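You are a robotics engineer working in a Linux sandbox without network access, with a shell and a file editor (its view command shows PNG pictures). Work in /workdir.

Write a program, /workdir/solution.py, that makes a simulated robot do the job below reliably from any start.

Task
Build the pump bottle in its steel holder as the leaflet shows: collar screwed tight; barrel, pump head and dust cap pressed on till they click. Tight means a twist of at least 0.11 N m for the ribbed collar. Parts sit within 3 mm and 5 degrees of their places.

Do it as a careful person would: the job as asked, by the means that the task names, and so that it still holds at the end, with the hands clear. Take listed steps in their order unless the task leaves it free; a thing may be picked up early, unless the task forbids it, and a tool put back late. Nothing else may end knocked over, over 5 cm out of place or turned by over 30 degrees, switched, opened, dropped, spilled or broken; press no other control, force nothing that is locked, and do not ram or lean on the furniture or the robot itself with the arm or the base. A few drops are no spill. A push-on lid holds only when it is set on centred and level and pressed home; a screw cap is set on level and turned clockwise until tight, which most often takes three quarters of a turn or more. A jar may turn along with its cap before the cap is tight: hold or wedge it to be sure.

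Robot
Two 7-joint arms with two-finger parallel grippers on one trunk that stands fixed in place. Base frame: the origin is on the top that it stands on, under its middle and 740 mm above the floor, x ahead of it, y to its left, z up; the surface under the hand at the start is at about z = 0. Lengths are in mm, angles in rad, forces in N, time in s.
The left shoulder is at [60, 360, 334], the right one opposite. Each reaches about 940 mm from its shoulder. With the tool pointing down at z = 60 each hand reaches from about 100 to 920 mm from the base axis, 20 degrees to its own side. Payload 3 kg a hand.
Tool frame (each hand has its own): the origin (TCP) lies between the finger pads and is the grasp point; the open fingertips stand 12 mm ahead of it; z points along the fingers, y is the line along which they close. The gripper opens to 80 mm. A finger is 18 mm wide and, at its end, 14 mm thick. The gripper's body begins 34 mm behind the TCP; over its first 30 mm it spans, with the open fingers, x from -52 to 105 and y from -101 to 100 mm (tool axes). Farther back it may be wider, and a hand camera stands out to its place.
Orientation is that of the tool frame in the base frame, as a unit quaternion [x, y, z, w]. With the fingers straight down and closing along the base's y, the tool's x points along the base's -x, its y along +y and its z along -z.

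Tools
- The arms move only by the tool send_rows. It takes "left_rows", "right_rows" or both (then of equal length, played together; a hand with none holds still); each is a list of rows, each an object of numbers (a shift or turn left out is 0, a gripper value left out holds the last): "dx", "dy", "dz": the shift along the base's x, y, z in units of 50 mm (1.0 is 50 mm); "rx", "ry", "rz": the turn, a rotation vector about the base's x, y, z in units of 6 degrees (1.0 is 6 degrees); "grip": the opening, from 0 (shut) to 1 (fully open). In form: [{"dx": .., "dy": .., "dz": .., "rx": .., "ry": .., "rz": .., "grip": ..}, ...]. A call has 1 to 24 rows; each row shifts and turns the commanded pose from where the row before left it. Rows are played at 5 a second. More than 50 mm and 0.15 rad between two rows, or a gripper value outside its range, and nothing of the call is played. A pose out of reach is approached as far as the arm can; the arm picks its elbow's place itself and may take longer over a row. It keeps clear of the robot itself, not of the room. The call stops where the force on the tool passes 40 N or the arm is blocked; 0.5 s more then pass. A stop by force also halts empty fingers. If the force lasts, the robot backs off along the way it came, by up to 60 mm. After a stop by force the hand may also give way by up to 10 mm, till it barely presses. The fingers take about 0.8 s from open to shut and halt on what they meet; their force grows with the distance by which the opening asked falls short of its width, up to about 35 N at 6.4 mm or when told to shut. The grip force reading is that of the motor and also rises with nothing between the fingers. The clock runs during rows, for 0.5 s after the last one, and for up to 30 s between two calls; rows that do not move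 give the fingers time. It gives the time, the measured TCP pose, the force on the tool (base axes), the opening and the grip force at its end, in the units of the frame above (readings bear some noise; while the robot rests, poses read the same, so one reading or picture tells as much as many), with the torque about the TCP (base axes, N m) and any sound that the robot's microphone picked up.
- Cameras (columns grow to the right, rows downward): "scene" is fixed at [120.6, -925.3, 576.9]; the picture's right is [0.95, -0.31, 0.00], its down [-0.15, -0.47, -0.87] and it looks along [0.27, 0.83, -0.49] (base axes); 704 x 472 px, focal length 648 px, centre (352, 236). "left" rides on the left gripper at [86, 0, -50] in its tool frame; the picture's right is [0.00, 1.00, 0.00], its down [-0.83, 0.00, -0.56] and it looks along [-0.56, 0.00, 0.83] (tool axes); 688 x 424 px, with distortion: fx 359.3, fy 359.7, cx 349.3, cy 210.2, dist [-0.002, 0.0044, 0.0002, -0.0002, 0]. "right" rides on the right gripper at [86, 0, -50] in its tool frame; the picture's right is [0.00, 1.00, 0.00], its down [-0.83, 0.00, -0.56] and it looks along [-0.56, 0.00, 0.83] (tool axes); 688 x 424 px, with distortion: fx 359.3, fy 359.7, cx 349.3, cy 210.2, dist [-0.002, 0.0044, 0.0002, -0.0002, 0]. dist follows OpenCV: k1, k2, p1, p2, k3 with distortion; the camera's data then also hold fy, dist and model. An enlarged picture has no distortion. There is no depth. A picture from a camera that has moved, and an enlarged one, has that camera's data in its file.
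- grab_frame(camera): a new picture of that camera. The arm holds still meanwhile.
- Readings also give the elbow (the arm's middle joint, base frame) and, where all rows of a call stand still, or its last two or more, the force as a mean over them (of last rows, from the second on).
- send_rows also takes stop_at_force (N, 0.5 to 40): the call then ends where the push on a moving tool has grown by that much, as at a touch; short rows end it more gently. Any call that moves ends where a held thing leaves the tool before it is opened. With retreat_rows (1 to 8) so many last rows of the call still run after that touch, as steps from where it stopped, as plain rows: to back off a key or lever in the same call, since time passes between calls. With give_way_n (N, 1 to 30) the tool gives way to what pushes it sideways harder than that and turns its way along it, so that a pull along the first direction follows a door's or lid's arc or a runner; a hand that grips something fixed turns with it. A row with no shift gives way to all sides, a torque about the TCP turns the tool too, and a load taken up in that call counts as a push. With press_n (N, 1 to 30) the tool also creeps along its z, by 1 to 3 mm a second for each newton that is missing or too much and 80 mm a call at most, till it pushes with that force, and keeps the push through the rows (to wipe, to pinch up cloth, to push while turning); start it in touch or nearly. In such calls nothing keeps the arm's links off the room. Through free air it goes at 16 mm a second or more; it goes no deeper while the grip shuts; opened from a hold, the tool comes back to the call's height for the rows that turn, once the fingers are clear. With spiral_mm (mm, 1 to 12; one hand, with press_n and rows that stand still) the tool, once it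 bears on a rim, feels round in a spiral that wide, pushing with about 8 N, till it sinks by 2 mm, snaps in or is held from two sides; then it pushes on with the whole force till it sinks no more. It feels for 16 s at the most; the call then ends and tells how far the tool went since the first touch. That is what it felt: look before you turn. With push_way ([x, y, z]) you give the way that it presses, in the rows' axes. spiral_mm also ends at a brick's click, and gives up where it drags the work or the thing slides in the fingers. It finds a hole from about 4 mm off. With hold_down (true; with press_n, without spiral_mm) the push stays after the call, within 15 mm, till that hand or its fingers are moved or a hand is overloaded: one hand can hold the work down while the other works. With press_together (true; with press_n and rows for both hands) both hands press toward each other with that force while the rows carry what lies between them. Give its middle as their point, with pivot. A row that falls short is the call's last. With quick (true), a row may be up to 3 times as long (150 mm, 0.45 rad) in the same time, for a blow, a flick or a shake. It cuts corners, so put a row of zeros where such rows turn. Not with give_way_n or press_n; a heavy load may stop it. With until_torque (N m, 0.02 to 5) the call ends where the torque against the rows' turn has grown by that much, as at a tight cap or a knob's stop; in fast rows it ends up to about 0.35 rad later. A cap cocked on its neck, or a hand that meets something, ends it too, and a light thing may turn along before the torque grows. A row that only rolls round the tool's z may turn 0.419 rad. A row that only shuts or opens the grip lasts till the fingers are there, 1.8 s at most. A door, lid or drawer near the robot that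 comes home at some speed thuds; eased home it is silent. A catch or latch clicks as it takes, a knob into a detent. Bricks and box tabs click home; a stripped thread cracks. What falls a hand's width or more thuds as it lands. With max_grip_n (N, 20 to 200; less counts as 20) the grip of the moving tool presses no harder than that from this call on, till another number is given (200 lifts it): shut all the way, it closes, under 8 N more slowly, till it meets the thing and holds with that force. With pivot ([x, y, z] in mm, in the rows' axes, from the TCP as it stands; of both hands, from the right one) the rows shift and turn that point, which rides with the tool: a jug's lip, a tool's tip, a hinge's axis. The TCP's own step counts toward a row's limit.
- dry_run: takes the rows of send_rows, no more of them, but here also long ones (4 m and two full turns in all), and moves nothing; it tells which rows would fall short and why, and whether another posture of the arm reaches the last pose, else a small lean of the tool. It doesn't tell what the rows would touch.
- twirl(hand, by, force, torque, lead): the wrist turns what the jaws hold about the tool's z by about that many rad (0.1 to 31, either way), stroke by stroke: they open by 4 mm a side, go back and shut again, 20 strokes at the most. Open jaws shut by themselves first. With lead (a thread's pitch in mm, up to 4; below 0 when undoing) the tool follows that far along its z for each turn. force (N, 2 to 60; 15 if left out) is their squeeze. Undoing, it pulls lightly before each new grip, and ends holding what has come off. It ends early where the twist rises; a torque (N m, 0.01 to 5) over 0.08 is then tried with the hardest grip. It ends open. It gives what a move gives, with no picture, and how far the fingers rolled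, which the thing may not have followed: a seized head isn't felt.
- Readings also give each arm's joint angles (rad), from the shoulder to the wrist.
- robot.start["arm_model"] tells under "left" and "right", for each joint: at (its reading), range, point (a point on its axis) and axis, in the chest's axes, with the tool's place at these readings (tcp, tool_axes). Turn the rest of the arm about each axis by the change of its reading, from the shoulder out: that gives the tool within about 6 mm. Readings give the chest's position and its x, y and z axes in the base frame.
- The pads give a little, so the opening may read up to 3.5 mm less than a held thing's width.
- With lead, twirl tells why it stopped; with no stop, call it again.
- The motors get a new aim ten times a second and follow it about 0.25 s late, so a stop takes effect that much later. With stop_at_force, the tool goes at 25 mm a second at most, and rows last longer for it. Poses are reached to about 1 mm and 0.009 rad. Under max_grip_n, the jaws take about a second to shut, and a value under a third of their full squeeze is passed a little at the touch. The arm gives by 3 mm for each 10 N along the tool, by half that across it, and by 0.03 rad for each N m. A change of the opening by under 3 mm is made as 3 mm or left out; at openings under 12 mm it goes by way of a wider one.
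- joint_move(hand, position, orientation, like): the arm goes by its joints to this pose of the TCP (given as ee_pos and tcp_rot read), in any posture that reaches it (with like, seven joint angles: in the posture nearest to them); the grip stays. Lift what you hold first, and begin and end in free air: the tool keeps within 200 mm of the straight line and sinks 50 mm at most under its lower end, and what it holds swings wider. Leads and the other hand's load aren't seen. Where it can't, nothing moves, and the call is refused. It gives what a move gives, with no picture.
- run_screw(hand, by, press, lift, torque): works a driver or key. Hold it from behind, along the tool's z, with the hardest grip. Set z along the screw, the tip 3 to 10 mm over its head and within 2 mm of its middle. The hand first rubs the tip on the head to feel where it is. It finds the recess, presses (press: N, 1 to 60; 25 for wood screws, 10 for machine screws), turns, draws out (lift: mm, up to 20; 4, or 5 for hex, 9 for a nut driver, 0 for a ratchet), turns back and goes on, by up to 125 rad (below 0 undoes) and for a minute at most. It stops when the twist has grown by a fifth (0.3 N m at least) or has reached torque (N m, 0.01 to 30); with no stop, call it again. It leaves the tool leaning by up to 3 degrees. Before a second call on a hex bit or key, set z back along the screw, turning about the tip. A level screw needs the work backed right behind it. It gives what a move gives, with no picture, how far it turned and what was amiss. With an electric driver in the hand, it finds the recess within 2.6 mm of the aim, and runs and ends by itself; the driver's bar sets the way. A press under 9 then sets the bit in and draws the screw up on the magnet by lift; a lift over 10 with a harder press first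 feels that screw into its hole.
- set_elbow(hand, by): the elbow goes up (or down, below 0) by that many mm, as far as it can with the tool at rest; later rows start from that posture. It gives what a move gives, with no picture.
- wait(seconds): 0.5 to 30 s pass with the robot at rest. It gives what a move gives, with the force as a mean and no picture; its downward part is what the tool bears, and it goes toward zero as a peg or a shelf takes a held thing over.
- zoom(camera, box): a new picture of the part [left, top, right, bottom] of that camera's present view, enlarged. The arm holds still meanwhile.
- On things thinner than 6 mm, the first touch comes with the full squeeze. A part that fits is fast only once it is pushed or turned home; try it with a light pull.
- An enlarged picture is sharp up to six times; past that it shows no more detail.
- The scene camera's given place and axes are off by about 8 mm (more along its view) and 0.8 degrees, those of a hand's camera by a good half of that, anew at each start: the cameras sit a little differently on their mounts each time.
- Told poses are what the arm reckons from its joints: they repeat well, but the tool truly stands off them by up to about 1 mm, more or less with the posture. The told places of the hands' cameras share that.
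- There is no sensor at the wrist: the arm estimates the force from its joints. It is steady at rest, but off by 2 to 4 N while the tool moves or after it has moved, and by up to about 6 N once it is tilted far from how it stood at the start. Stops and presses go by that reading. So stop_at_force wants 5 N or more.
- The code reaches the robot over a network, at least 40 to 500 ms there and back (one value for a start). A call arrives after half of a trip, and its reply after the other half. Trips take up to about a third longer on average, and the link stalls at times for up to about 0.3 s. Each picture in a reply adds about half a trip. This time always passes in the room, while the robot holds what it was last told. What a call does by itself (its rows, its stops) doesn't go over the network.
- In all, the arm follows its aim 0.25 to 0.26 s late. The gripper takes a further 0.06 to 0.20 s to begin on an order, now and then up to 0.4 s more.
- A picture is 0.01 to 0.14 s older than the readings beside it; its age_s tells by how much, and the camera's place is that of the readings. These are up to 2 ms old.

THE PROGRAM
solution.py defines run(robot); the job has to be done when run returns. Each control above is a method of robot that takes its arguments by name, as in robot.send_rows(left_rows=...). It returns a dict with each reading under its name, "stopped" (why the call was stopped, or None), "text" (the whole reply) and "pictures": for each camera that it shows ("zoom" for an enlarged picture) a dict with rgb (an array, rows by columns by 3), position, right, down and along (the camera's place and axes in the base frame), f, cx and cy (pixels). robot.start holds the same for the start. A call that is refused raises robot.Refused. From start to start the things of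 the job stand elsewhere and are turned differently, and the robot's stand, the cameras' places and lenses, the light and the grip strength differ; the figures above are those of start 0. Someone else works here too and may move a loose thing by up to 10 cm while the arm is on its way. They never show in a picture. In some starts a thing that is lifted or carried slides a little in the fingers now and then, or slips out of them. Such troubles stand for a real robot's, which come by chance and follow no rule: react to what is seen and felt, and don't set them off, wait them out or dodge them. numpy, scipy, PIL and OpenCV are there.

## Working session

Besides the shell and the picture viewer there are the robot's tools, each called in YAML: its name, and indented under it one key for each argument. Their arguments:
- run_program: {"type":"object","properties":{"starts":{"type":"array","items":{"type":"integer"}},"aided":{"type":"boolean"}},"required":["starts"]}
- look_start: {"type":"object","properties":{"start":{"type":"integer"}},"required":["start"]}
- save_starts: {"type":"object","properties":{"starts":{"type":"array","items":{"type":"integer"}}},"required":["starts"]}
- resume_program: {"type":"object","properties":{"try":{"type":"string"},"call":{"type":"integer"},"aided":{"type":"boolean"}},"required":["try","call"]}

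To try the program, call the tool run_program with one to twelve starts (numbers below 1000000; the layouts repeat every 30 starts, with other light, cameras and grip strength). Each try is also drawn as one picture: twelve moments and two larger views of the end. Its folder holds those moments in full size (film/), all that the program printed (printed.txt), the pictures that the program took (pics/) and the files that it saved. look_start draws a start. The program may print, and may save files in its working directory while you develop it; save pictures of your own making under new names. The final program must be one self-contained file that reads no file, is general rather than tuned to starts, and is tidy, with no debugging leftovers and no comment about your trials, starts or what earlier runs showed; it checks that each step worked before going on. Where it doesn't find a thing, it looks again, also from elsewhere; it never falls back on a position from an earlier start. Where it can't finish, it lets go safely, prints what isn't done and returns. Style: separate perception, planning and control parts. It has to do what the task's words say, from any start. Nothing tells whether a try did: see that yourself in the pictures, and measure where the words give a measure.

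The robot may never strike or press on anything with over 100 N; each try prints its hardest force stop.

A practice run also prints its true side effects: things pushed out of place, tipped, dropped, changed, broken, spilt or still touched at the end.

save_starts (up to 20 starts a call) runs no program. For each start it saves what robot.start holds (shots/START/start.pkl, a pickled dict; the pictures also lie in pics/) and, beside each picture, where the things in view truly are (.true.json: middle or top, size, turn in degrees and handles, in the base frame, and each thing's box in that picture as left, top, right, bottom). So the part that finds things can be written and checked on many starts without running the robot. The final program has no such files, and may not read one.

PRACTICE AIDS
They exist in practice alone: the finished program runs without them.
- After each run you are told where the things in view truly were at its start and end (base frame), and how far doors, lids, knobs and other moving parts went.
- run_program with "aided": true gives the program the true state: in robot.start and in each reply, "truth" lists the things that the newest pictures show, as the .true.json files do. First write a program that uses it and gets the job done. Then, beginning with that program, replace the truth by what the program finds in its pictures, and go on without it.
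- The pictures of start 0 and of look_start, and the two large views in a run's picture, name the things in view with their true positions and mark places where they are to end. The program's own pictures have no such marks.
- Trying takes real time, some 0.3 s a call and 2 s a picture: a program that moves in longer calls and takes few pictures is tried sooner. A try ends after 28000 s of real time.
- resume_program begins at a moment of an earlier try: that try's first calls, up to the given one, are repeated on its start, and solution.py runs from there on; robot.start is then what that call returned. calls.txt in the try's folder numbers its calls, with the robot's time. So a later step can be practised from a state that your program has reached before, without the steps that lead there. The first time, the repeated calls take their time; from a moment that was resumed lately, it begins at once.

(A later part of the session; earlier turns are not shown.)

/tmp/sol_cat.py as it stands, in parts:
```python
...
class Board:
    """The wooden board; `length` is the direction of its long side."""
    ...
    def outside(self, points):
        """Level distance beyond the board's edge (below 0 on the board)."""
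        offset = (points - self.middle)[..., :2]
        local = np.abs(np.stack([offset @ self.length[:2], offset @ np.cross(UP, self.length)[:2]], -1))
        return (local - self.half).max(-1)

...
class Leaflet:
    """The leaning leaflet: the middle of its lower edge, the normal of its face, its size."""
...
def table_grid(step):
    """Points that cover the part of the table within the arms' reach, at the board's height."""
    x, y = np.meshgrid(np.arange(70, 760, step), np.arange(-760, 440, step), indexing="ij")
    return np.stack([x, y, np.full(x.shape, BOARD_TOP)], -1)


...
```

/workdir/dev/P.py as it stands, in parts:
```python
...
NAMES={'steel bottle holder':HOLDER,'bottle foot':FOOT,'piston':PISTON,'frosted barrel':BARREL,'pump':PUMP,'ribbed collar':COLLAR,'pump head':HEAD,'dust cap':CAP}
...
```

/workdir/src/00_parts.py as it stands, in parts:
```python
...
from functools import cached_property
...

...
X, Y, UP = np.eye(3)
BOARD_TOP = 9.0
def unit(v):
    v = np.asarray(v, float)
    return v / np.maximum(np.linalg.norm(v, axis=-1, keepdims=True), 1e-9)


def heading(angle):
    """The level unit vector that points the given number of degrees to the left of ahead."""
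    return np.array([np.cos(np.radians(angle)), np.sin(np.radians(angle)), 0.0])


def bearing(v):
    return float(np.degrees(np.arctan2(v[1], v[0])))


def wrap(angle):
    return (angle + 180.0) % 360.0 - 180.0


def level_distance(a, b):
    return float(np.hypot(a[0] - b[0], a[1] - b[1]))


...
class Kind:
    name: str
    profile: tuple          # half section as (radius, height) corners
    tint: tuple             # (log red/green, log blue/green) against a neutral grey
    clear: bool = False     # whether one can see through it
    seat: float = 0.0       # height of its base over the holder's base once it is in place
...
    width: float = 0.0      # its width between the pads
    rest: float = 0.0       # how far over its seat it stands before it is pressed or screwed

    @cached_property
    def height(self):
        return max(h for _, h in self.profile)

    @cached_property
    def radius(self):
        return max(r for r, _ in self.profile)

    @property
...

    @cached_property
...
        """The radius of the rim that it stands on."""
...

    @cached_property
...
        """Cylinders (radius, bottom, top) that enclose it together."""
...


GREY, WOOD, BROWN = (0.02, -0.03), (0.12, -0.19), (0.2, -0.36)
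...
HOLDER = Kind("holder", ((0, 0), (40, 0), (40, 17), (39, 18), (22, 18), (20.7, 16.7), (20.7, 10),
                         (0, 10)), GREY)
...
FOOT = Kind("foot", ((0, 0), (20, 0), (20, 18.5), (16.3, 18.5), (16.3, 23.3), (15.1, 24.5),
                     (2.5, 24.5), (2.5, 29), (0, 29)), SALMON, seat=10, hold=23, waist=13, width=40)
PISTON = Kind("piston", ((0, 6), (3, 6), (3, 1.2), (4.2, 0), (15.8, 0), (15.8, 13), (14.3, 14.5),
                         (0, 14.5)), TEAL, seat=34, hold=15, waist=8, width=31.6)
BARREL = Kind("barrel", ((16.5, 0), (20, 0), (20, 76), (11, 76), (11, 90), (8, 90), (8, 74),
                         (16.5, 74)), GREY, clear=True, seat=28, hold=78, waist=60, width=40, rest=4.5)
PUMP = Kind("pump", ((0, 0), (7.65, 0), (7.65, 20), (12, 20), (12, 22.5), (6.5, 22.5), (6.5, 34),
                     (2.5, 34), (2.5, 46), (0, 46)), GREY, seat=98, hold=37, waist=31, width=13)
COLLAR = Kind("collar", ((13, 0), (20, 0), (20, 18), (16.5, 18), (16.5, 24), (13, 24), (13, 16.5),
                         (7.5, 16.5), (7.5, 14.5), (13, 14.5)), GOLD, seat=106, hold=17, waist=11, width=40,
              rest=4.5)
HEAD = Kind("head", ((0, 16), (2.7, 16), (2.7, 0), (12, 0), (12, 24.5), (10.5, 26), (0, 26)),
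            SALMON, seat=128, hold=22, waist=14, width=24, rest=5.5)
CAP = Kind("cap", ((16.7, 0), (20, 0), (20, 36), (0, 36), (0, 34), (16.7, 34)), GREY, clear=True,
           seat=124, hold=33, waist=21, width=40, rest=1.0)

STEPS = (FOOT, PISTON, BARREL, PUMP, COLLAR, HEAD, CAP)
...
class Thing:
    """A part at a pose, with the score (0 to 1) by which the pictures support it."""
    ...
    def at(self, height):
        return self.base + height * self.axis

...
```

```bash
cd /workdir; cat > src/20_planning.py <<'E'


# ======================================================================================
# Planning
# ======================================================================================

CAMERA_PLACE = np.array([86.0, 0.0, -50.0])
CAMERA_AXES = np.array([[0.0, 1.0, 0.0], [-0.8274, 0.0, -0.5615], [-0.5615, 0.0, 0.8274]])
FULL_OPENING = 80.0
FINGERTIP = 12.0


@dataclass
class Pose:
    """A pose of a hand whose fingers close along a level line. Tilt 0 points them straight
    down, 90 levels them with the camera on top; yaw turns the whole about the vertical."""
    position: np.ndarray
    yaw: float
    tilt: float = 0.0

    @cached_property
    def axes(self):
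        back, tilt = heading(self.yaw), np.radians(self.tilt)
        x = np.sin(tilt) * UP - np.cos(tilt) * back
        z = -np.cos(tilt) * UP - np.sin(tilt) * back
        return np.array([x, (-back[1], back[0], 0.0), z]).T

    @classmethod
    def nearest(cls, position, axes):
        yaw = bearing(axes[:, 1]) - 90
        return cls(position, yaw, np.degrees(np.arctan2(-axes[:, 2] @ heading(yaw), -axes[2, 2])))

    @classmethod
    def looking_at(cls, point, yaw, tilt, distance):
        axes = cls(point, yaw, tilt).axes
        return cls(point - axes @ (distance * CAMERA_AXES[2] + CAMERA_PLACE), yaw, tilt)

    def place(self, local):
        return self.position + local @ self.axes.T

    def moved(self, shift):
        return Pose(self.position + shift, self.yaw, self.tilt)

    def at_height(self, z):
        return self.moved((z - self.position[2]) * UP)

    def turned(self, angle):
        return Pose(self.position, self.yaw + angle, self.tilt)

    def toward(self, other, step, angle):
        """Even steps of at most `step` mm and `angle` degrees that end at the other pose."""
        shift = other.position - self.position
        turn, tip = other.yaw - self.yaw, other.tilt - self.tilt
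        count = int(max(np.linalg.norm(shift) / step, np.hypot(turn, tip) / angle) + 0.999) or 1
        return [Pose(self.position + s * shift, self.yaw + s * turn, self.tilt + s * tip)
                for s in np.arange(1, count + 1) / count]


@dataclass
class Load:
    """A held part, in the axes of the tool."""
    kind: Kind
    base: np.ndarray
    axis: np.ndarray

    @classmethod
    def of(cls, thing, pose):
        return cls(thing.kind, (thing.base - pose.position) @ pose.axes, thing.axis @ pose.axes)

    def thing(self, pose):
        return Thing(self.kind, pose.place(self.base), pose.axes @ self.axis)

    def carrier(self, base, yaw, lean=0.0):
        """The hand's pose that brings the part's base to a point, leaning by the given angle."""
        pose = Pose(base, yaw, lean + np.degrees(np.arctan2(self.axis[0], -self.axis[2])))
        return pose.moved(-pose.axes @ self.base)


def box_skin(x, y, z, step):
    """Points on the faces of a box."""
    grid = np.stack(np.meshgrid(*(np.linspace(a, b, int(np.ceil(abs(b - a) / step)) + 1)
                                  for a, b in (x, y, z))), -1).reshape(-1, 3)
    return grid[((grid == grid.min(0)) | (grid == grid.max(0))).any(1)]


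def with_margin(points, margin):
    return np.c_[points, np.full(len(points), margin)]


class Hand:
    """The gripper's shape: points in tool axes, each with the room (mm) it wants around it."""
    BODY = np.vstack([
        with_margin(box_skin((-19, 19), (-102, 102), (-45, -34), 9), 2),     # palm
        with_margin(box_skin((-26, 26), (-102, 102), (-104, -45), 11), 3),
        with_margin(box_skin((-53, -26), (-17, 17), (-80, -43), 9), 2),      # plug
        with_margin(box_skin((73, 96), (-22, 22), (-70, -50), 9), 2),        # camera
        with_margin(box_skin((80, 108), (-22, 22), (-85, -62), 9), 2),
        with_margin(box_skin((26, 80), (-10, 10), (-98, -72), 11), 3),
        with_margin(box_skin((-44, 44), (-100, 90), (-155, -106), 16), 6),   # flange
        with_margin(box_skin((-42, 42), (-42, 42), (-290, -155), 22), 12)])
    PAD = box_skin((-10, 10), (0, 14), (-6, FINGERTIP), 5)
    SHANK = np.vstack([box_skin((-10.5, 10.5), (5, 20), (-18, -6), 7),
                       box_skin((-10.5, 10.5), (8, 28), (-34, -18), 7)])

    @classmethod
    def skin(cls, opening):
        finger = np.vstack([cls.PAD, cls.SHANK]) + opening / 2 * Y
        return np.vstack([with_margin(np.vstack([finger, finger * (1, -1, 1)]), 0), cls.BODY])

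    @classmethod
    def finger_hulls(cls, opening):
        return [(part + opening / 2 * Y) * (1.1, side, 1.1)
                for part in (cls.PAD, cls.SHANK) for side in (-1, 1)]


class Chain:
    """The joints of one arm."""

    def __init__(self, model, chest, chest_axes):
        self.home, self.limits = np.array(model["at"]), np.array(model["range"])
        self.points = chest + np.array(model["point"]) @ chest_axes
        self.axes = unit(np.array(model["axis"]) @ chest_axes)
        self.tcp = chest + np.array(model["tcp"]) @ chest_axes
        self.tool = (np.array(model["tool_axes"]) @ chest_axes).T
        self.shoulder = self.points[0]

    def forward(self, angles):
        """For many postures: the tool's place and axes, and each joint's point and axis."""
        turn, shift = np.tile(np.eye(3), (len(angles), 1, 1)), np.zeros((len(angles), 3))
        points, axes = [], []
        for point, axis, angle in zip(self.points, self.axes, (angles - self.home).T):
            points.append(turn @ point + shift)
            axes.append(turn @ axis)
            turn = turn @ Rotation.from_rotvec(angle[:, None] * axis).as_matrix()
            shift = points[-1] - turn @ point
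        return turn @ self.tcp + shift, turn @ self.tool, np.stack(points, 1), np.stack(axes, 1)

    def seeds(self, poses):
        """Plain postures, elbow up, that are turned toward the poses."""
        angles = np.tile(self.home, (len(poses), 1))
        angles[:, 1:6] = 0.2, 0.0, 2.1, 0.0, 0.9
        tcp, tool, _, axes = self.forward(angles[:1])
        for row, pose in zip(angles, poses):
            swing = wrap(bearing(pose.place(-200 * UP) - self.shoulder) - bearing(tcp[0] - self.shoulder))
            roll = pose.yaw - swing - Pose.nearest(tcp[0], tool[0]).yaw
            row[0] += np.radians(swing) * np.sign(axes[0, 0, 2])
            row[6] += np.radians(roll) * np.sign(axes[0, 6, 2])
        middle = self.limits[6].mean()
        angles[:, 6] = middle + np.radians(wrap(np.degrees(angles[:, 6] - middle)))
        return angles

    def solve(self, poses, angles=None, spare=0.12):
        """Postures for the poses, `spare` rad clear of the joints' ends, and which ones exist."""
        low, high = self.limits[:, 0] + spare, self.limits[:, 1] - spare
        high[3], low[3] = self.limits[3, 1] - 0.04, 0.5
        angles = np.clip(self.seeds(poses) if angles is None else angles, low, high)
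        places, turns = np.array([p.position for p in poses]), np.array([p.axes for p in poses])
        free = np.ones(angles.shape)
        for _ in range(40):
            tcp, tool, points, axes = self.forward(angles)
            error = np.c_[(places - tcp) / 300,
                          Rotation.from_matrix(turns @ tool.transpose(0, 2, 1)).as_rotvec()]
            done = np.abs(error).max(1) < 2e-3
            if done.all():
                break
            slopes = np.concatenate([np.cross(axes, tcp[:, None] - points) / 300, axes], -1)
            free[:] = 1
            for _ in range(2):
                used = slopes * free[..., None]
                gram = used.transpose(0, 2, 1) @ used + 2e-3 * np.eye(6)
                step = (used @ np.linalg.solve(gram, error[..., None]))[..., 0]
                free *= ~(((angles <= low) & (step < 0)) | ((angles >= high) & (step > 0)))
            step /= np.maximum(np.abs(step).max(1, keepdims=True) / 0.35, 1)
            angles = np.clip(angles + step, low, high)
        return angles, done

    def skin(self, angles):
        """Balls (middle and radius) that cover elbow, forearm and wrist in each posture."""
        _, _, points, axes = self.forward(angles)
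        elbow, wrist, across = points[:, 3], points[:, 5], axes[:, 5]
        balls = [(elbow + s * (wrist - elbow), 75 if s < 0.9 else 60) for s in (0, 0.3, 0.55, 0.8, 1)]
        balls += [(wrist + s * (elbow - wrist) + side * 85 * across, 52)
                  for s in (0, 0.25) for side in (-1, 1)]
        return np.stack([with_margin(*ball) for ball in balls], 1)


def thing_skin(kind, base, axis):
    """Points on the outside of a part."""
    first = unit(np.cross(axis, X if abs(axis[0]) < 0.7 else Y))
    angles = np.radians(np.arange(0, 360, 22.5))[:, None]
    ring = np.cos(angles) * first + np.sin(angles) * np.cross(axis, first)
    return np.vstack([base + h * axis + r * ring for r, low, high in kind.drums
                      for h in np.linspace(low, high, int((high - low) / 10) + 2)])


def thing_distance(thing, points):
    offset = points - thing.base
    along = offset @ thing.axis
    aside = np.sqrt(np.maximum((offset ** 2).sum(-1) - along ** 2, 0))
    gaps = [(aside - max(r, 5.0), np.maximum(low - along, along - high))
            for r, low, high in thing.kind.drums]
    return np.min([np.hypot(np.maximum(a, 0), np.maximum(b, 0)) + np.minimum(np.maximum(a, b), 0)
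                   for a, b in gaps], 0)


@dataclass
class World:
    """What is known about the table, and how much room it leaves."""
    columns: list                                   # the robot's own feet and trunk
    board: Board = None
    leaflet: Leaflet = None
    things: dict = field(default_factory=dict)      # by kind
    built: list = field(default_factory=list)       # the kinds that are in place

    def seated(self, kind, loose=False):
        """Where a part belongs; `loose`: where it stands before it is pressed or screwed."""
        holder = self.things[HOLDER].base
        below = self.things[self.built[-1]].base if self.built else holder
        return Thing(kind, np.r_[below[:2], holder[2] + kind.seat + loose * kind.rest])

    @property
    def stack(self):
        return [self.things[kind] for kind in [HOLDER] + self.built]

    def headroom(self, skin):
        """The least height of a skin's points over the table and the board."""
        beside = self.board.outside(skin[..., :3])
        over = np.hypot(np.maximum(beside, 0), np.maximum(skin[..., 2] - BOARD_TOP, 0))
        over += np.minimum(np.maximum(beside, skin[..., 2] - BOARD_TOP), 0)
        return (np.minimum(over, skin[..., 2]) - skin[..., 3]).min(-1)

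    def room(self, skin, without=()):
        """The least distance from a skin's points to what stands on the table."""
        points, gaps = skin[..., :3], []
        for column in self.columns:
            aside = np.linalg.norm(points[..., :2] - column[:2], axis=-1) - 85
            gaps.append(np.maximum(aside, points[..., 2] - column[2] - 80))
        if self.leaflet is not None:
            gaps.append(self.leaflet.distance(points) - 2)
        low, high = points.reshape(-1, 3).min(0) - 160, points.reshape(-1, 3).max(0) + 160
        gaps += [thing_distance(thing, points) for kind, thing in self.things.items()
                 if kind not in without and ((thing.base > low) & (thing.base < high)).all()]
        return (np.min(gaps, 0) - skin[..., 3]).min(-1)


def posed(skin, poses):
    return np.stack([np.c_[pose.place(skin[:, :3]), skin[:, 3]] for pose in poses])


@dataclass
class Grasp:
    pose: Pose
    opening: float
    merit: float


class Planner:
    """Chooses poses and paths for one arm that are within its reach and clear of the world."""

    def __init__(self, world, chain):
        self.world, self.chain = world, chain

    def reachable(self, poses):
        """Which poses the arm can take with its wrist and forearm clear."""
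        if not poses:
            return np.zeros(0, bool)
        angles, found = self.chain.solve(poses)
        links = self.chain.skin(angles)
        return found & (self.world.room(links) > 0) & (self.world.headroom(links) > 0)

    def routes(self, start, goal, opening, load=None):
        """Ways to a goal: up, across at the lowest free height and down; the hand turning the
        shorter way round first."""
        skin, without = Hand.skin(opening), ()
        if load is not None:
            skin = np.vstack([skin, with_margin(thing_skin(load.kind, load.base, load.axis), 0)])
            without = (load.kind,)
        turn = wrap(goal.yaw - start.yaw)
        for turn in (turn, turn - np.copysign(360, turn)):
            end, found = Pose(goal.position, start.yaw + turn, goal.tilt), 0
            for z in np.arange(min(start.position[2], goal.position[2]), 520, 20):
                a, b = (pose.at_height(max(z, pose.position[2])) for pose in (start, end))
                swept = posed(skin, [a] + a.toward(b, 20, 10))
                if (self.world.headroom(swept).min() > 20
                        and self.world.room(swept, without).min() > 14):
                    if found % 5 == 0:
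                        yield [a, b, end]
                    found += 1
                    if found > 5:
                        break

    def viewpoints(self, point, start, opening, earlier=(), subject=()):
        """Poses from which the camera sees a point well, from another side than `earlier` ones."""
        poses = [Pose.looking_at(point, start.yaw + turn, tilt, distance)
                 for turn in range(-180, 180, 30) for tilt in (0, -15, 20, 35)
                 for distance in (175, 225, 290, 370)]
        cost = np.array([np.linalg.norm(pose.position - start.position) / 8
                         + np.linalg.norm(pose.position - point) / 4
                         + abs(pose.yaw - start.yaw) / 6 + abs(pose.tilt) / 2 for pose in poses])
        sights = np.array([pose.place(CAMERA_PLACE) - point for pose in poses])
        for pose in earlier:
            apart = np.degrees(np.arccos(np.clip(unit(sights) @ unit(pose.place(CAMERA_PLACE) - point), -1, 1)))
            cost += 4 * np.maximum(42 - apart, 0)
        rays = point + unit(sights)[:, None] * np.arange(20, 170, 12)[:, None]
        for kind, thing in self.world.things.items():
            if kind not in subject:
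                cost += 6 * np.clip(15 - thing_distance(thing, rays).min(1), 0, 25)
        order = np.argsort(cost)
        skin = Hand.skin(opening)
        for k in order[self.reachable([poses[k] for k in order])]:
            swept = posed(skin, [poses[k]])
            if self.world.room(swept)[0] > 18 and self.world.headroom(swept)[0] > 50:
                yield poses[k]

    def clearance(self, pose, opening, thing):
        """The room that a hand has on its way straight down to a part that it is to hold."""
        skin = posed(Hand.skin(opening), [pose])
        if self.world.headroom(skin)[0] < 1.8 or thing_distance(thing, skin[0, :, :3]).min() < 1.8:
            return -1.0
        swept = posed(Hand.skin(opening), [pose.moved(rise * UP) for rise in (0, 20, 45, 80)])
        return self.world.room(swept, (thing.kind,)).min()

    def rate(self, poses, thing):
        """The grasps that are possible at the poses, with as wide an opening as there is room for."""
        grasps = []
        for pose, within in zip(poses, self.reachable(poses)):
            for play in (7.0, 4.5, 2.5) if within else ():
                opening = thing.kind.girth + 2 * play
                room = self.clearance(pose, opening, thing)
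                if room > min(play, 4.0) - 1.5:
                    grasps.append(Grasp(pose, opening, min(room, 12.0) + 2 * play))
                    break
        return grasps

    def top_grasps(self, thing, start):
        """Grasps straight from above for an upright part, the best first."""
        point = thing.at(thing.kind.hold)
        grasps = self.rate([Pose(point, start.yaw + turn) for turn in range(-180, 180, 10)], thing)
        return sorted(grasps, key=lambda g: abs(g.pose.yaw - start.yaw) / 40 - g.merit)

    def slanted_grasps(self, thing, start):
        """Grasps for a part that leans, lies or stands out of the way, each with the lean that
        the part has in that hand's upright plane."""
        kind = thing.kind
        if 8 < thing.lean < 172:
            sides = [(bearing(thing.axis), thing.lean), (bearing(thing.axis) + 180, -thing.lean)]
        else:
            sides = [(start.yaw + turn, sign * 180 * (thing.lean > 90))
                     for turn in range(-180, 180, 20) for sign in ((1, -1) if thing.lean > 90 else (1,))]
        step = 5 if len(sides) == 2 else 10
        poses, leans = [], {}
        for (yaw, lean), tilt in product(sides, range(-40, 61, step)):
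            pose = Pose(thing.at(kind.waist), yaw, tilt)
            for back in np.arange(0, 11.1, 1.0):
                drawn = pose.moved(-back * pose.axes[:, 2])
                skin = posed(Hand.skin(kind.girth + 9), [drawn])
                if self.world.headroom(skin)[0] > 2.5 and thing_distance(thing, skin[0, :, :3]).min() > 2.5:
                    poses.append(drawn)
                    leans[id(drawn)] = lean
                    break
        return [(grasp, leans[id(grasp.pose)]) for grasp in self.rate(poses, thing)]

    def free_spots(self, kind, near):
        """Places on the board where a part may be put down, the best first."""
        world = self.world
        spots = table_grid(20.0).reshape(-1, 3)
        spots = spots[world.board.outside(spots) < -kind.radius - 20]
        room = world.room(with_margin(spots + 10 * UP, kind.radius)[:, None], (kind,))
        reach = np.linalg.norm((spots - self.chain.shoulder)[:, :2], axis=1)
        holder = np.linalg.norm(spots - world.things[HOLDER].base, axis=1)
        merit = (np.minimum(room, 60) + np.minimum(holder, 140) / 3 - np.linalg.norm(spots - near, axis=1) / 30
                 - np.maximum(np.abs(reach - 550) - 130, 0))
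        chosen = []
        for k in np.argsort(-merit):
            if room[k] > 18 and all(level_distance(spots[k], spot) > 45 for spot in chosen):
                chosen.append(spots[k])
        return chosen[:8]

    def landings(self, load, spots, start, lean=0.0):
        """Poses that put a held part down on one of the spots with the given lean."""
        kind = load.kind
        for spot in spots:
            poses = []
            for turn in sorted(range(-180, 180, 20), key=abs):
                pose = load.carrier(spot, start.yaw + turn, lean)
                thing = load.thing(pose)
                lowest = thing_skin(kind, thing.base, thing.axis)[:, 2].min()
                poses.append(pose.moved(np.r_[(spot - thing.middle)[:2], spot[2] - lowest]))
            for pose, within in zip(poses, self.reachable(poses)):
                if within and self.clearance(pose, kind.girth + 12, load.thing(pose)) > 8:
                    yield pose

    def transfers(self, thing, start, spots):
        """Ways to stand a part up on a free spot, as a grasp and the lean to put it down with.
        A part that is upside down is laid on its side first."""
        kind, options = thing.kind, []
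        slack = 0.5 * np.degrees(np.arctan2(kind.footing, kind.height / 2))
        for grasp, lean in self.slanted_grasps(thing, start):
            load = Load.of(Thing(kind, thing.base, thing.axis), grasp.pose)
            goal = np.copysign(90, lean) * (abs(lean) > 135)
            for left in np.arange(0, slack + 0.1, 4.0) * np.sign(lean):
                pose = load.carrier(np.zeros(3), 0.0, goal + left)
                rested = load.thing(pose)
                floor = thing_skin(kind, rested.base, rested.axis)[:, 2].min()
                skin = posed(Hand.skin(kind.girth + 12), [pose])[0]
                if (skin[:, 2] - skin[:, 3]).min() - floor > 2.5 and abs(pose.tilt) < 72:
                    cost = abs(left) + max(abs(pose.tilt), abs(grasp.pose.tilt)) / 5 - grasp.merit
                    options.append((cost, grasp, load, goal + left))
                    break
        for _, grasp, load, lean in sorted(options, key=lambda option: option[0])[:25]:
            if next(self.landings(load, spots, grasp.pose, lean), None) is not None:
                yield grasp, lean

    def side_holds(self, point, opening, without):
        """Level grasps round the upright bottle, each with a posture, the roomiest first."""
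        random = np.random.default_rng(0)
        poses = [Pose(point, yaw, 88.0) for yaw in range(-180, 180, 10)]
        poses = [pose.moved(-5 * pose.axes[:, 2]) for pose in poses]
        paths = [[pose, pose.moved(-45 * pose.axes[:, 2])] for pose in poses]
        skin, holds = Hand.skin(opening), []
        for pose, back in paths:
            way = [pose, back, back.moved(120 * UP), back.moved(240 * UP)]
            room = self.world.room(posed(skin, way), without).min()
            if room < 4:
                continue
            angles = self.chain.seeds([pose] * 24)
            angles[:, :6] += random.normal(size=(24, 6)) * (0.5, 0.5, 0.7, 0.3, 1.2, 0.6)
            merit = np.full(len(angles), min(room, 20.0))
            for step in way:
                before = angles
                angles, found = self.chain.solve([step] * len(angles), angles)
                links = self.chain.skin(angles)
                spare = np.minimum(angles - self.chain.limits[:, 0], self.chain.limits[:, 1] - angles).min(1)
                gap = np.minimum(self.world.room(links), self.world.headroom(links) + 12)
                smooth = step is pose or np.abs(angles - before).max(1) < 0.7
                merit = np.minimum(merit, np.where(found & smooth, np.minimum(gap, 60 * spare), -1))
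            if merit.max() > 2:
                holds.append((merit.max(), way, angles[merit.argmax()]))
        return [hold[1:] for hold in sorted(holds, key=lambda hold: -hold[0])]
E
python - <<'E'
import re
p='/workdir/src/00_parts.py'; s=open(p).read()
s=s.replace("from itertools import combinations","from itertools import combinations, product")
s=s.replace("""    hold: float = 0.0       # height of the grasp point over its base
    width: float = 0.0      # its width between the pads
""","""    hold: float = 0.0       # height of the grasp point over its base, from straight above
    waist: float = 0.0      # the same for a slanted grasp
    width: float = 0.0      # its width between the pads
""")
s=s.replace("""        return max(r for r, _ in self.profile)

""","""        return max(r for r, _ in self.profile)

    @property
    def girth(self):
        return 2 * self.radius

    @cached_property
    def footing(self):
        \"\"\"The radius of the rim that it stands on.\"\"\"
        return max(r for r, h in self.profile if h == 0)

    @cached_property
    def drums(self):
        \"\"\"Cylinders (radius, bottom, top) that enclose it together.\"\"\"
        levels, drums = sorted({h for _, h in self.profile}), []
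        sides = list(zip(self.profile, self.profile[1:] + self.profile[:1]))
        for low, high in zip(levels, levels[1:]):
            r = max(max(a[0], b[0]) for a, b in sides if min(a[1], b[1]) <= low < max(a[1], b[1]))
            if drums and abs(drums[-1][0] - r) < 1.5:
                r, low = max(r, drums[-1][0]), drums.pop()[1]
            drums.append((r, low, high))
        return drums

""",1)
s=s.replace("seat=10, hold=23, width=40","seat=10, hold=23, waist=13, width=40").replace("seat=34, hold=15, width=31.6","seat=34, hold=15, waist=8, width=31.6").replace("hold=78, width=40","hold=78, waist=60, width=40").replace("hold=37, width=13","hold=37, waist=31, width=13").replace("hold=17, width=40","hold=17, waist=11, width=40").replace("hold=22, width=24","hold=22, waist=14, width=24").replace("hold=33, width=40","hold=33, waist=21, width=40")
open(p,'w').write(s)
E
cat > dev/t_plan.py <<'E'
from P import *
import json
def truth(s):
    T={}
    for c in ['scene','left','right']:
        for t in json.load(open(f'/workdir/shots/{s}/pics/000_{c}.true.json'))['things']: T[t['name']]=t
    return T
def world(s):
    S=pickle.load(open(f'/workdir/shots/{s}/start.pkl','rb')); T=truth(s)
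    ch={h:Chain(S['arm_model'][h],np.array(S['chest position']),np.array(S['chest axes'])) for h in('left','right')}
    W=World([ch['left'].shoulder,ch['right'].shoulder,np.array([0,0,334.])])
    L=T['pump bottle leaflet']['centre']; B=T['pump kit board']['centre'] if 'pump kit board' in T else [L[0]-242,L[1],0]
    W.board=Board(np.array([B[0],B[1],9.]),Y,np.array([280,135.])); W.leaflet=Leaflet(np.array([L[0]-98,L[1],0.]),unit([-.87,0,.5]),215)
    for n,k in NAMES.items():
        if n not in T: print('missing',n); continue
        t=T[n]; c=np.array(t['centre'],float)
        ax=heading(t['yaw']) if k is BARREL and c[2]<40 else UP
        W.things[k]=Thing(k,c-ax*k.height/2,ax)
        if ax is UP: W.things[k].base[2]=9
    return W,ch
if __name__=='__main__':
  for s in map(int,sys.argv[1:] or range(30)):
    W,ch=world(s); pl=Planner(W,ch['left']); pr=Planner(W,ch['right']); o='%2d'%s; t0=time.time()
    for k in STEPS:
        th=W.things[k]; st=Pose(th.base+120*UP,-60)
        v=next(pl.viewpoints(th.middle,st,80,subject=(k,)),None)
        g=pl.top_grasps(th,st) if th.lean<8 else []
        if g: o+=' | %s %d %.0f'%(k.name[:3],len(g),g[0].merit)
        else:
            sp=pl.free_spots(k,th.middle); tr=next(pl.transfers(th,st,sp),None)
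            if tr: 
                l=next(pl.landings(Load.of(th,tr[0].pose),sp,tr[0].pose,tr[1]))
                o+=' | %s T%d>%d l%d m%.0f'%(k.name[:3],tr[0].pose.tilt,l.tilt,tr[1],tr[0].merit)
            else: o+=' | %s NONE(r:%s)'%(k.name[:3],next(pr.transfers(th,st,pr.free_spots(k,th.middle)),None) is not None)
        if v is None: o+=' noview'
        W.things[k]=W.seated(k); W.built.append(k)
        if k is COLLAR:
            pt=np.r_[W.things[HOLDER].base[:2],69]
            for p in(pr,pl):
                h=p.side_holds(pt,64,[HOLDER]*0+W.built); o+=' H'+str([int(w[0].yaw) for w,a in h[:2]])+str(len(h))
    print(o,'%.0fs'%(time.time()-t0),flush=True)
E
cd dev; (OMP_NUM_THREADS=1 python t_plan.py $(seq 0 14) > /tmp/a.txt 2>&1 & OMP_NUM_THREADS=1 python t_plan.py $(seq 15 29) > /tmp/b.txt 2>&1; wait); cat /tmp/a.txt /tmp/b.txt
```

```text
 0 | foo 36 26 | pis 28 26 | bar NONE(r:False) | pum 16 26 | col T10>10 l0 m26 H[110, 90]6 H[80]1 | hea T-10>-10 l0 m23 | cap T40>40 l0 m26 5s
 1 | foo 1 26 | pis 35 26 | bar T35>-55 l0 m24 | pum 1 22 | col T30>29 l0 m23 H[90, 80]2 H[90]1 | hea 5 26 | cap T10>10 l0 m26 3s
 2 | foo 36 26 | pis 34 26 | bar T40>-50 l0 m26 | pum 34 26 | col 34 26 H[60, 70]5 H[60, 70]4 | hea 5 26 | cap 20 26 3s
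 3 | foo 35 26 | pis 34 26 | bar NONE(r:False) | pum 36 26 | col 19 26 H[90, 80]7 H[150, 140]5 | hea T10>10 l0 m26 | cap 17 26 5s
 4 | foo 36 26 | pis 36 26 | bar T-15>71 l-4 m25 | pum 18 26 | col 35 26 H[90, 80]3 H[80, 100]2 | hea 17 26 | cap 35 26 3s
 5 | foo 2 26 | pis T-20>-20 l0 m26 | bar T30>-56 l4 m18 | pum 35 26 | col T-20>-20 l0 m26 H[90, 100]3 H[-90]1 | hea 3 26 | cap 17 26 4s
 6 | foo T-20>-20 l0 m26 | pis 1 26 | bar T-20>70 l0 m26 | pum T-20>-20 l0 m26 | col 34 26 H[70, 80]2 H[70, 80]2 | hea 36 26 | cap 15 26 3s
 7 | foo 6 7 | pis 36 26 | bar 36 26 | pum 35 26 | col T-10>-10 l0 m26 H[60, 70]6 H[60, 70]5 | hea 26 26 | cap 15 26 3s
 8 | foo 35 26 | pis 28 26 | bar T-30>60 l0 m26 | pum 36 26 | col 35 26 H[90, 80]6 H[90, 80]6 | hea 18 26 | cap 26 26 3s
missing piston
Traceback (most recent call last):
  File "/workdir/dev/t_plan.py", line 25, in <module>
    th=W.things[k]; st=Pose(th.base+120*UP,-60)
       ~~~~~~~~^^^
KeyError: Kind(name='piston', profile=((0, 6), (3, 6), (3, 1.2), (4.2, 0), (15.8, 0), (15.8, 13), (14.3, 14.5), (0, 14.5)), tint=(-0.6, 0.03), clear=False, seat=34, hold=15, waist=8, width=31.6, rest=0.0)
15 | foo 34 26 | pis 36 26 | bar NONE(r:True) | pum 15 26 | col T20>20 l0 m26 H[60, 70]6 H[60, 70]5 | hea NONE(r:True) | cap NONE(r:True) 8s
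16 | foo 23 26 | pis NONE(r:True) | bar T25>-57 l8 m26 | pum T-20>-20 l0 m26 | col 12 26 H[70, 60]2 H[70, 60]2 | hea 5 26 | cap 34 26 5s
17 | foo 36 26 | pis 19 26 | bar T35>-55 l0 m26 | pum 18 26 | col 2 26 H[70, 60]4 H[70, 60]3 | hea 5 26 | cap 27 26 3s
18 | foo 26 26 | pis 34 26 | bar T45>-45 l0 m7 | pum 36 26 | col 35 26 H[110, 120]3 H[]0 | hea 7 26 | cap T20>20 l0 m26 3s
19 | foo 36 26 | pis 36 26 | bar T35>-55 l0 m26 | pum 36 26 | col 17 26 H[]0 H[]0 | hea 36 26 | cap 35 26 2s
20 | foo 2 26 | pis 35 26 | bar T45>-45 l0 m26 | pum T-20>-20 l0 m26 | col 34 26 H[60, 70]4 H[60, 70]4 | hea 26 26 | cap T10>10 l0 m26 3s
21 | foo 2 20 | pis 34 26 | bar T35>-55 l0 m26 | pum 14 25 | col 34 26 H[50, 60]5 H[50, 60]4 | hea 17 26 | cap 16 26 3s
22 | foo 22 26 | pis NONE(r:True) | bar 36 26 | pum 14 25 | col T20>20 l0 m26 H[90]1 H[]0 | hea 20 26 | cap 34 26 5s
23 | foo 2 26 | pis 36 26 | bar NONE(r:False) | pum T30>29 l0 m26 | col 34 26 H[70, -60]3 H[70, 80]2 | hea 36 26 | cap 7 26 3s
24 | foo 36 26 | pis 6 25 | bar T45>-45 l0 m26 | pum 18 26 | col 34 26 H[60, 70]5 H[60, 70]5 | hea 36 26 | cap 35 26 3s
25 | foo 36 26 | pis 36 26 | bar NONE(r:True) | pum 1 26 | col 19 26 H[-90, 90]9 H[90, 60]4 | hea NONE(r:True) | cap NONE(r:True) 6s
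26 | foo 2 19 | pis T20>20 l0 m26 | bar T40>-50 l0 m26 | pum T-20>-20 l0 m26 | col 11 25 H[70, 90]3 H[70, 90]3 | hea 5 26 | cap T-30>-29 l0 m26 4s
27 | foo 35 26 | pis 36 26 | bar T-40>50 l0 m26 | pum 1 9 | col T20>20 l0 m7 H[120, 130]5 H[140, 150]2 | hea 15 26 | cap NONE(r:True) 4s
28 | foo 36 26 | pis 30 26 | bar T-20>70 l0 m21 | pum 36 26 | col 34 26 H[60, 70]6 H[60, 70]3 | hea 7 26 | cap 35 26 3s
29 | foo 35 26 | pis 34 26 | bar NONE(r:False) | pum 1 26 | col 17 26 H[-70, 90]4 H[90]1 | hea 36 26 | cap NONE(r:True) 5s
```

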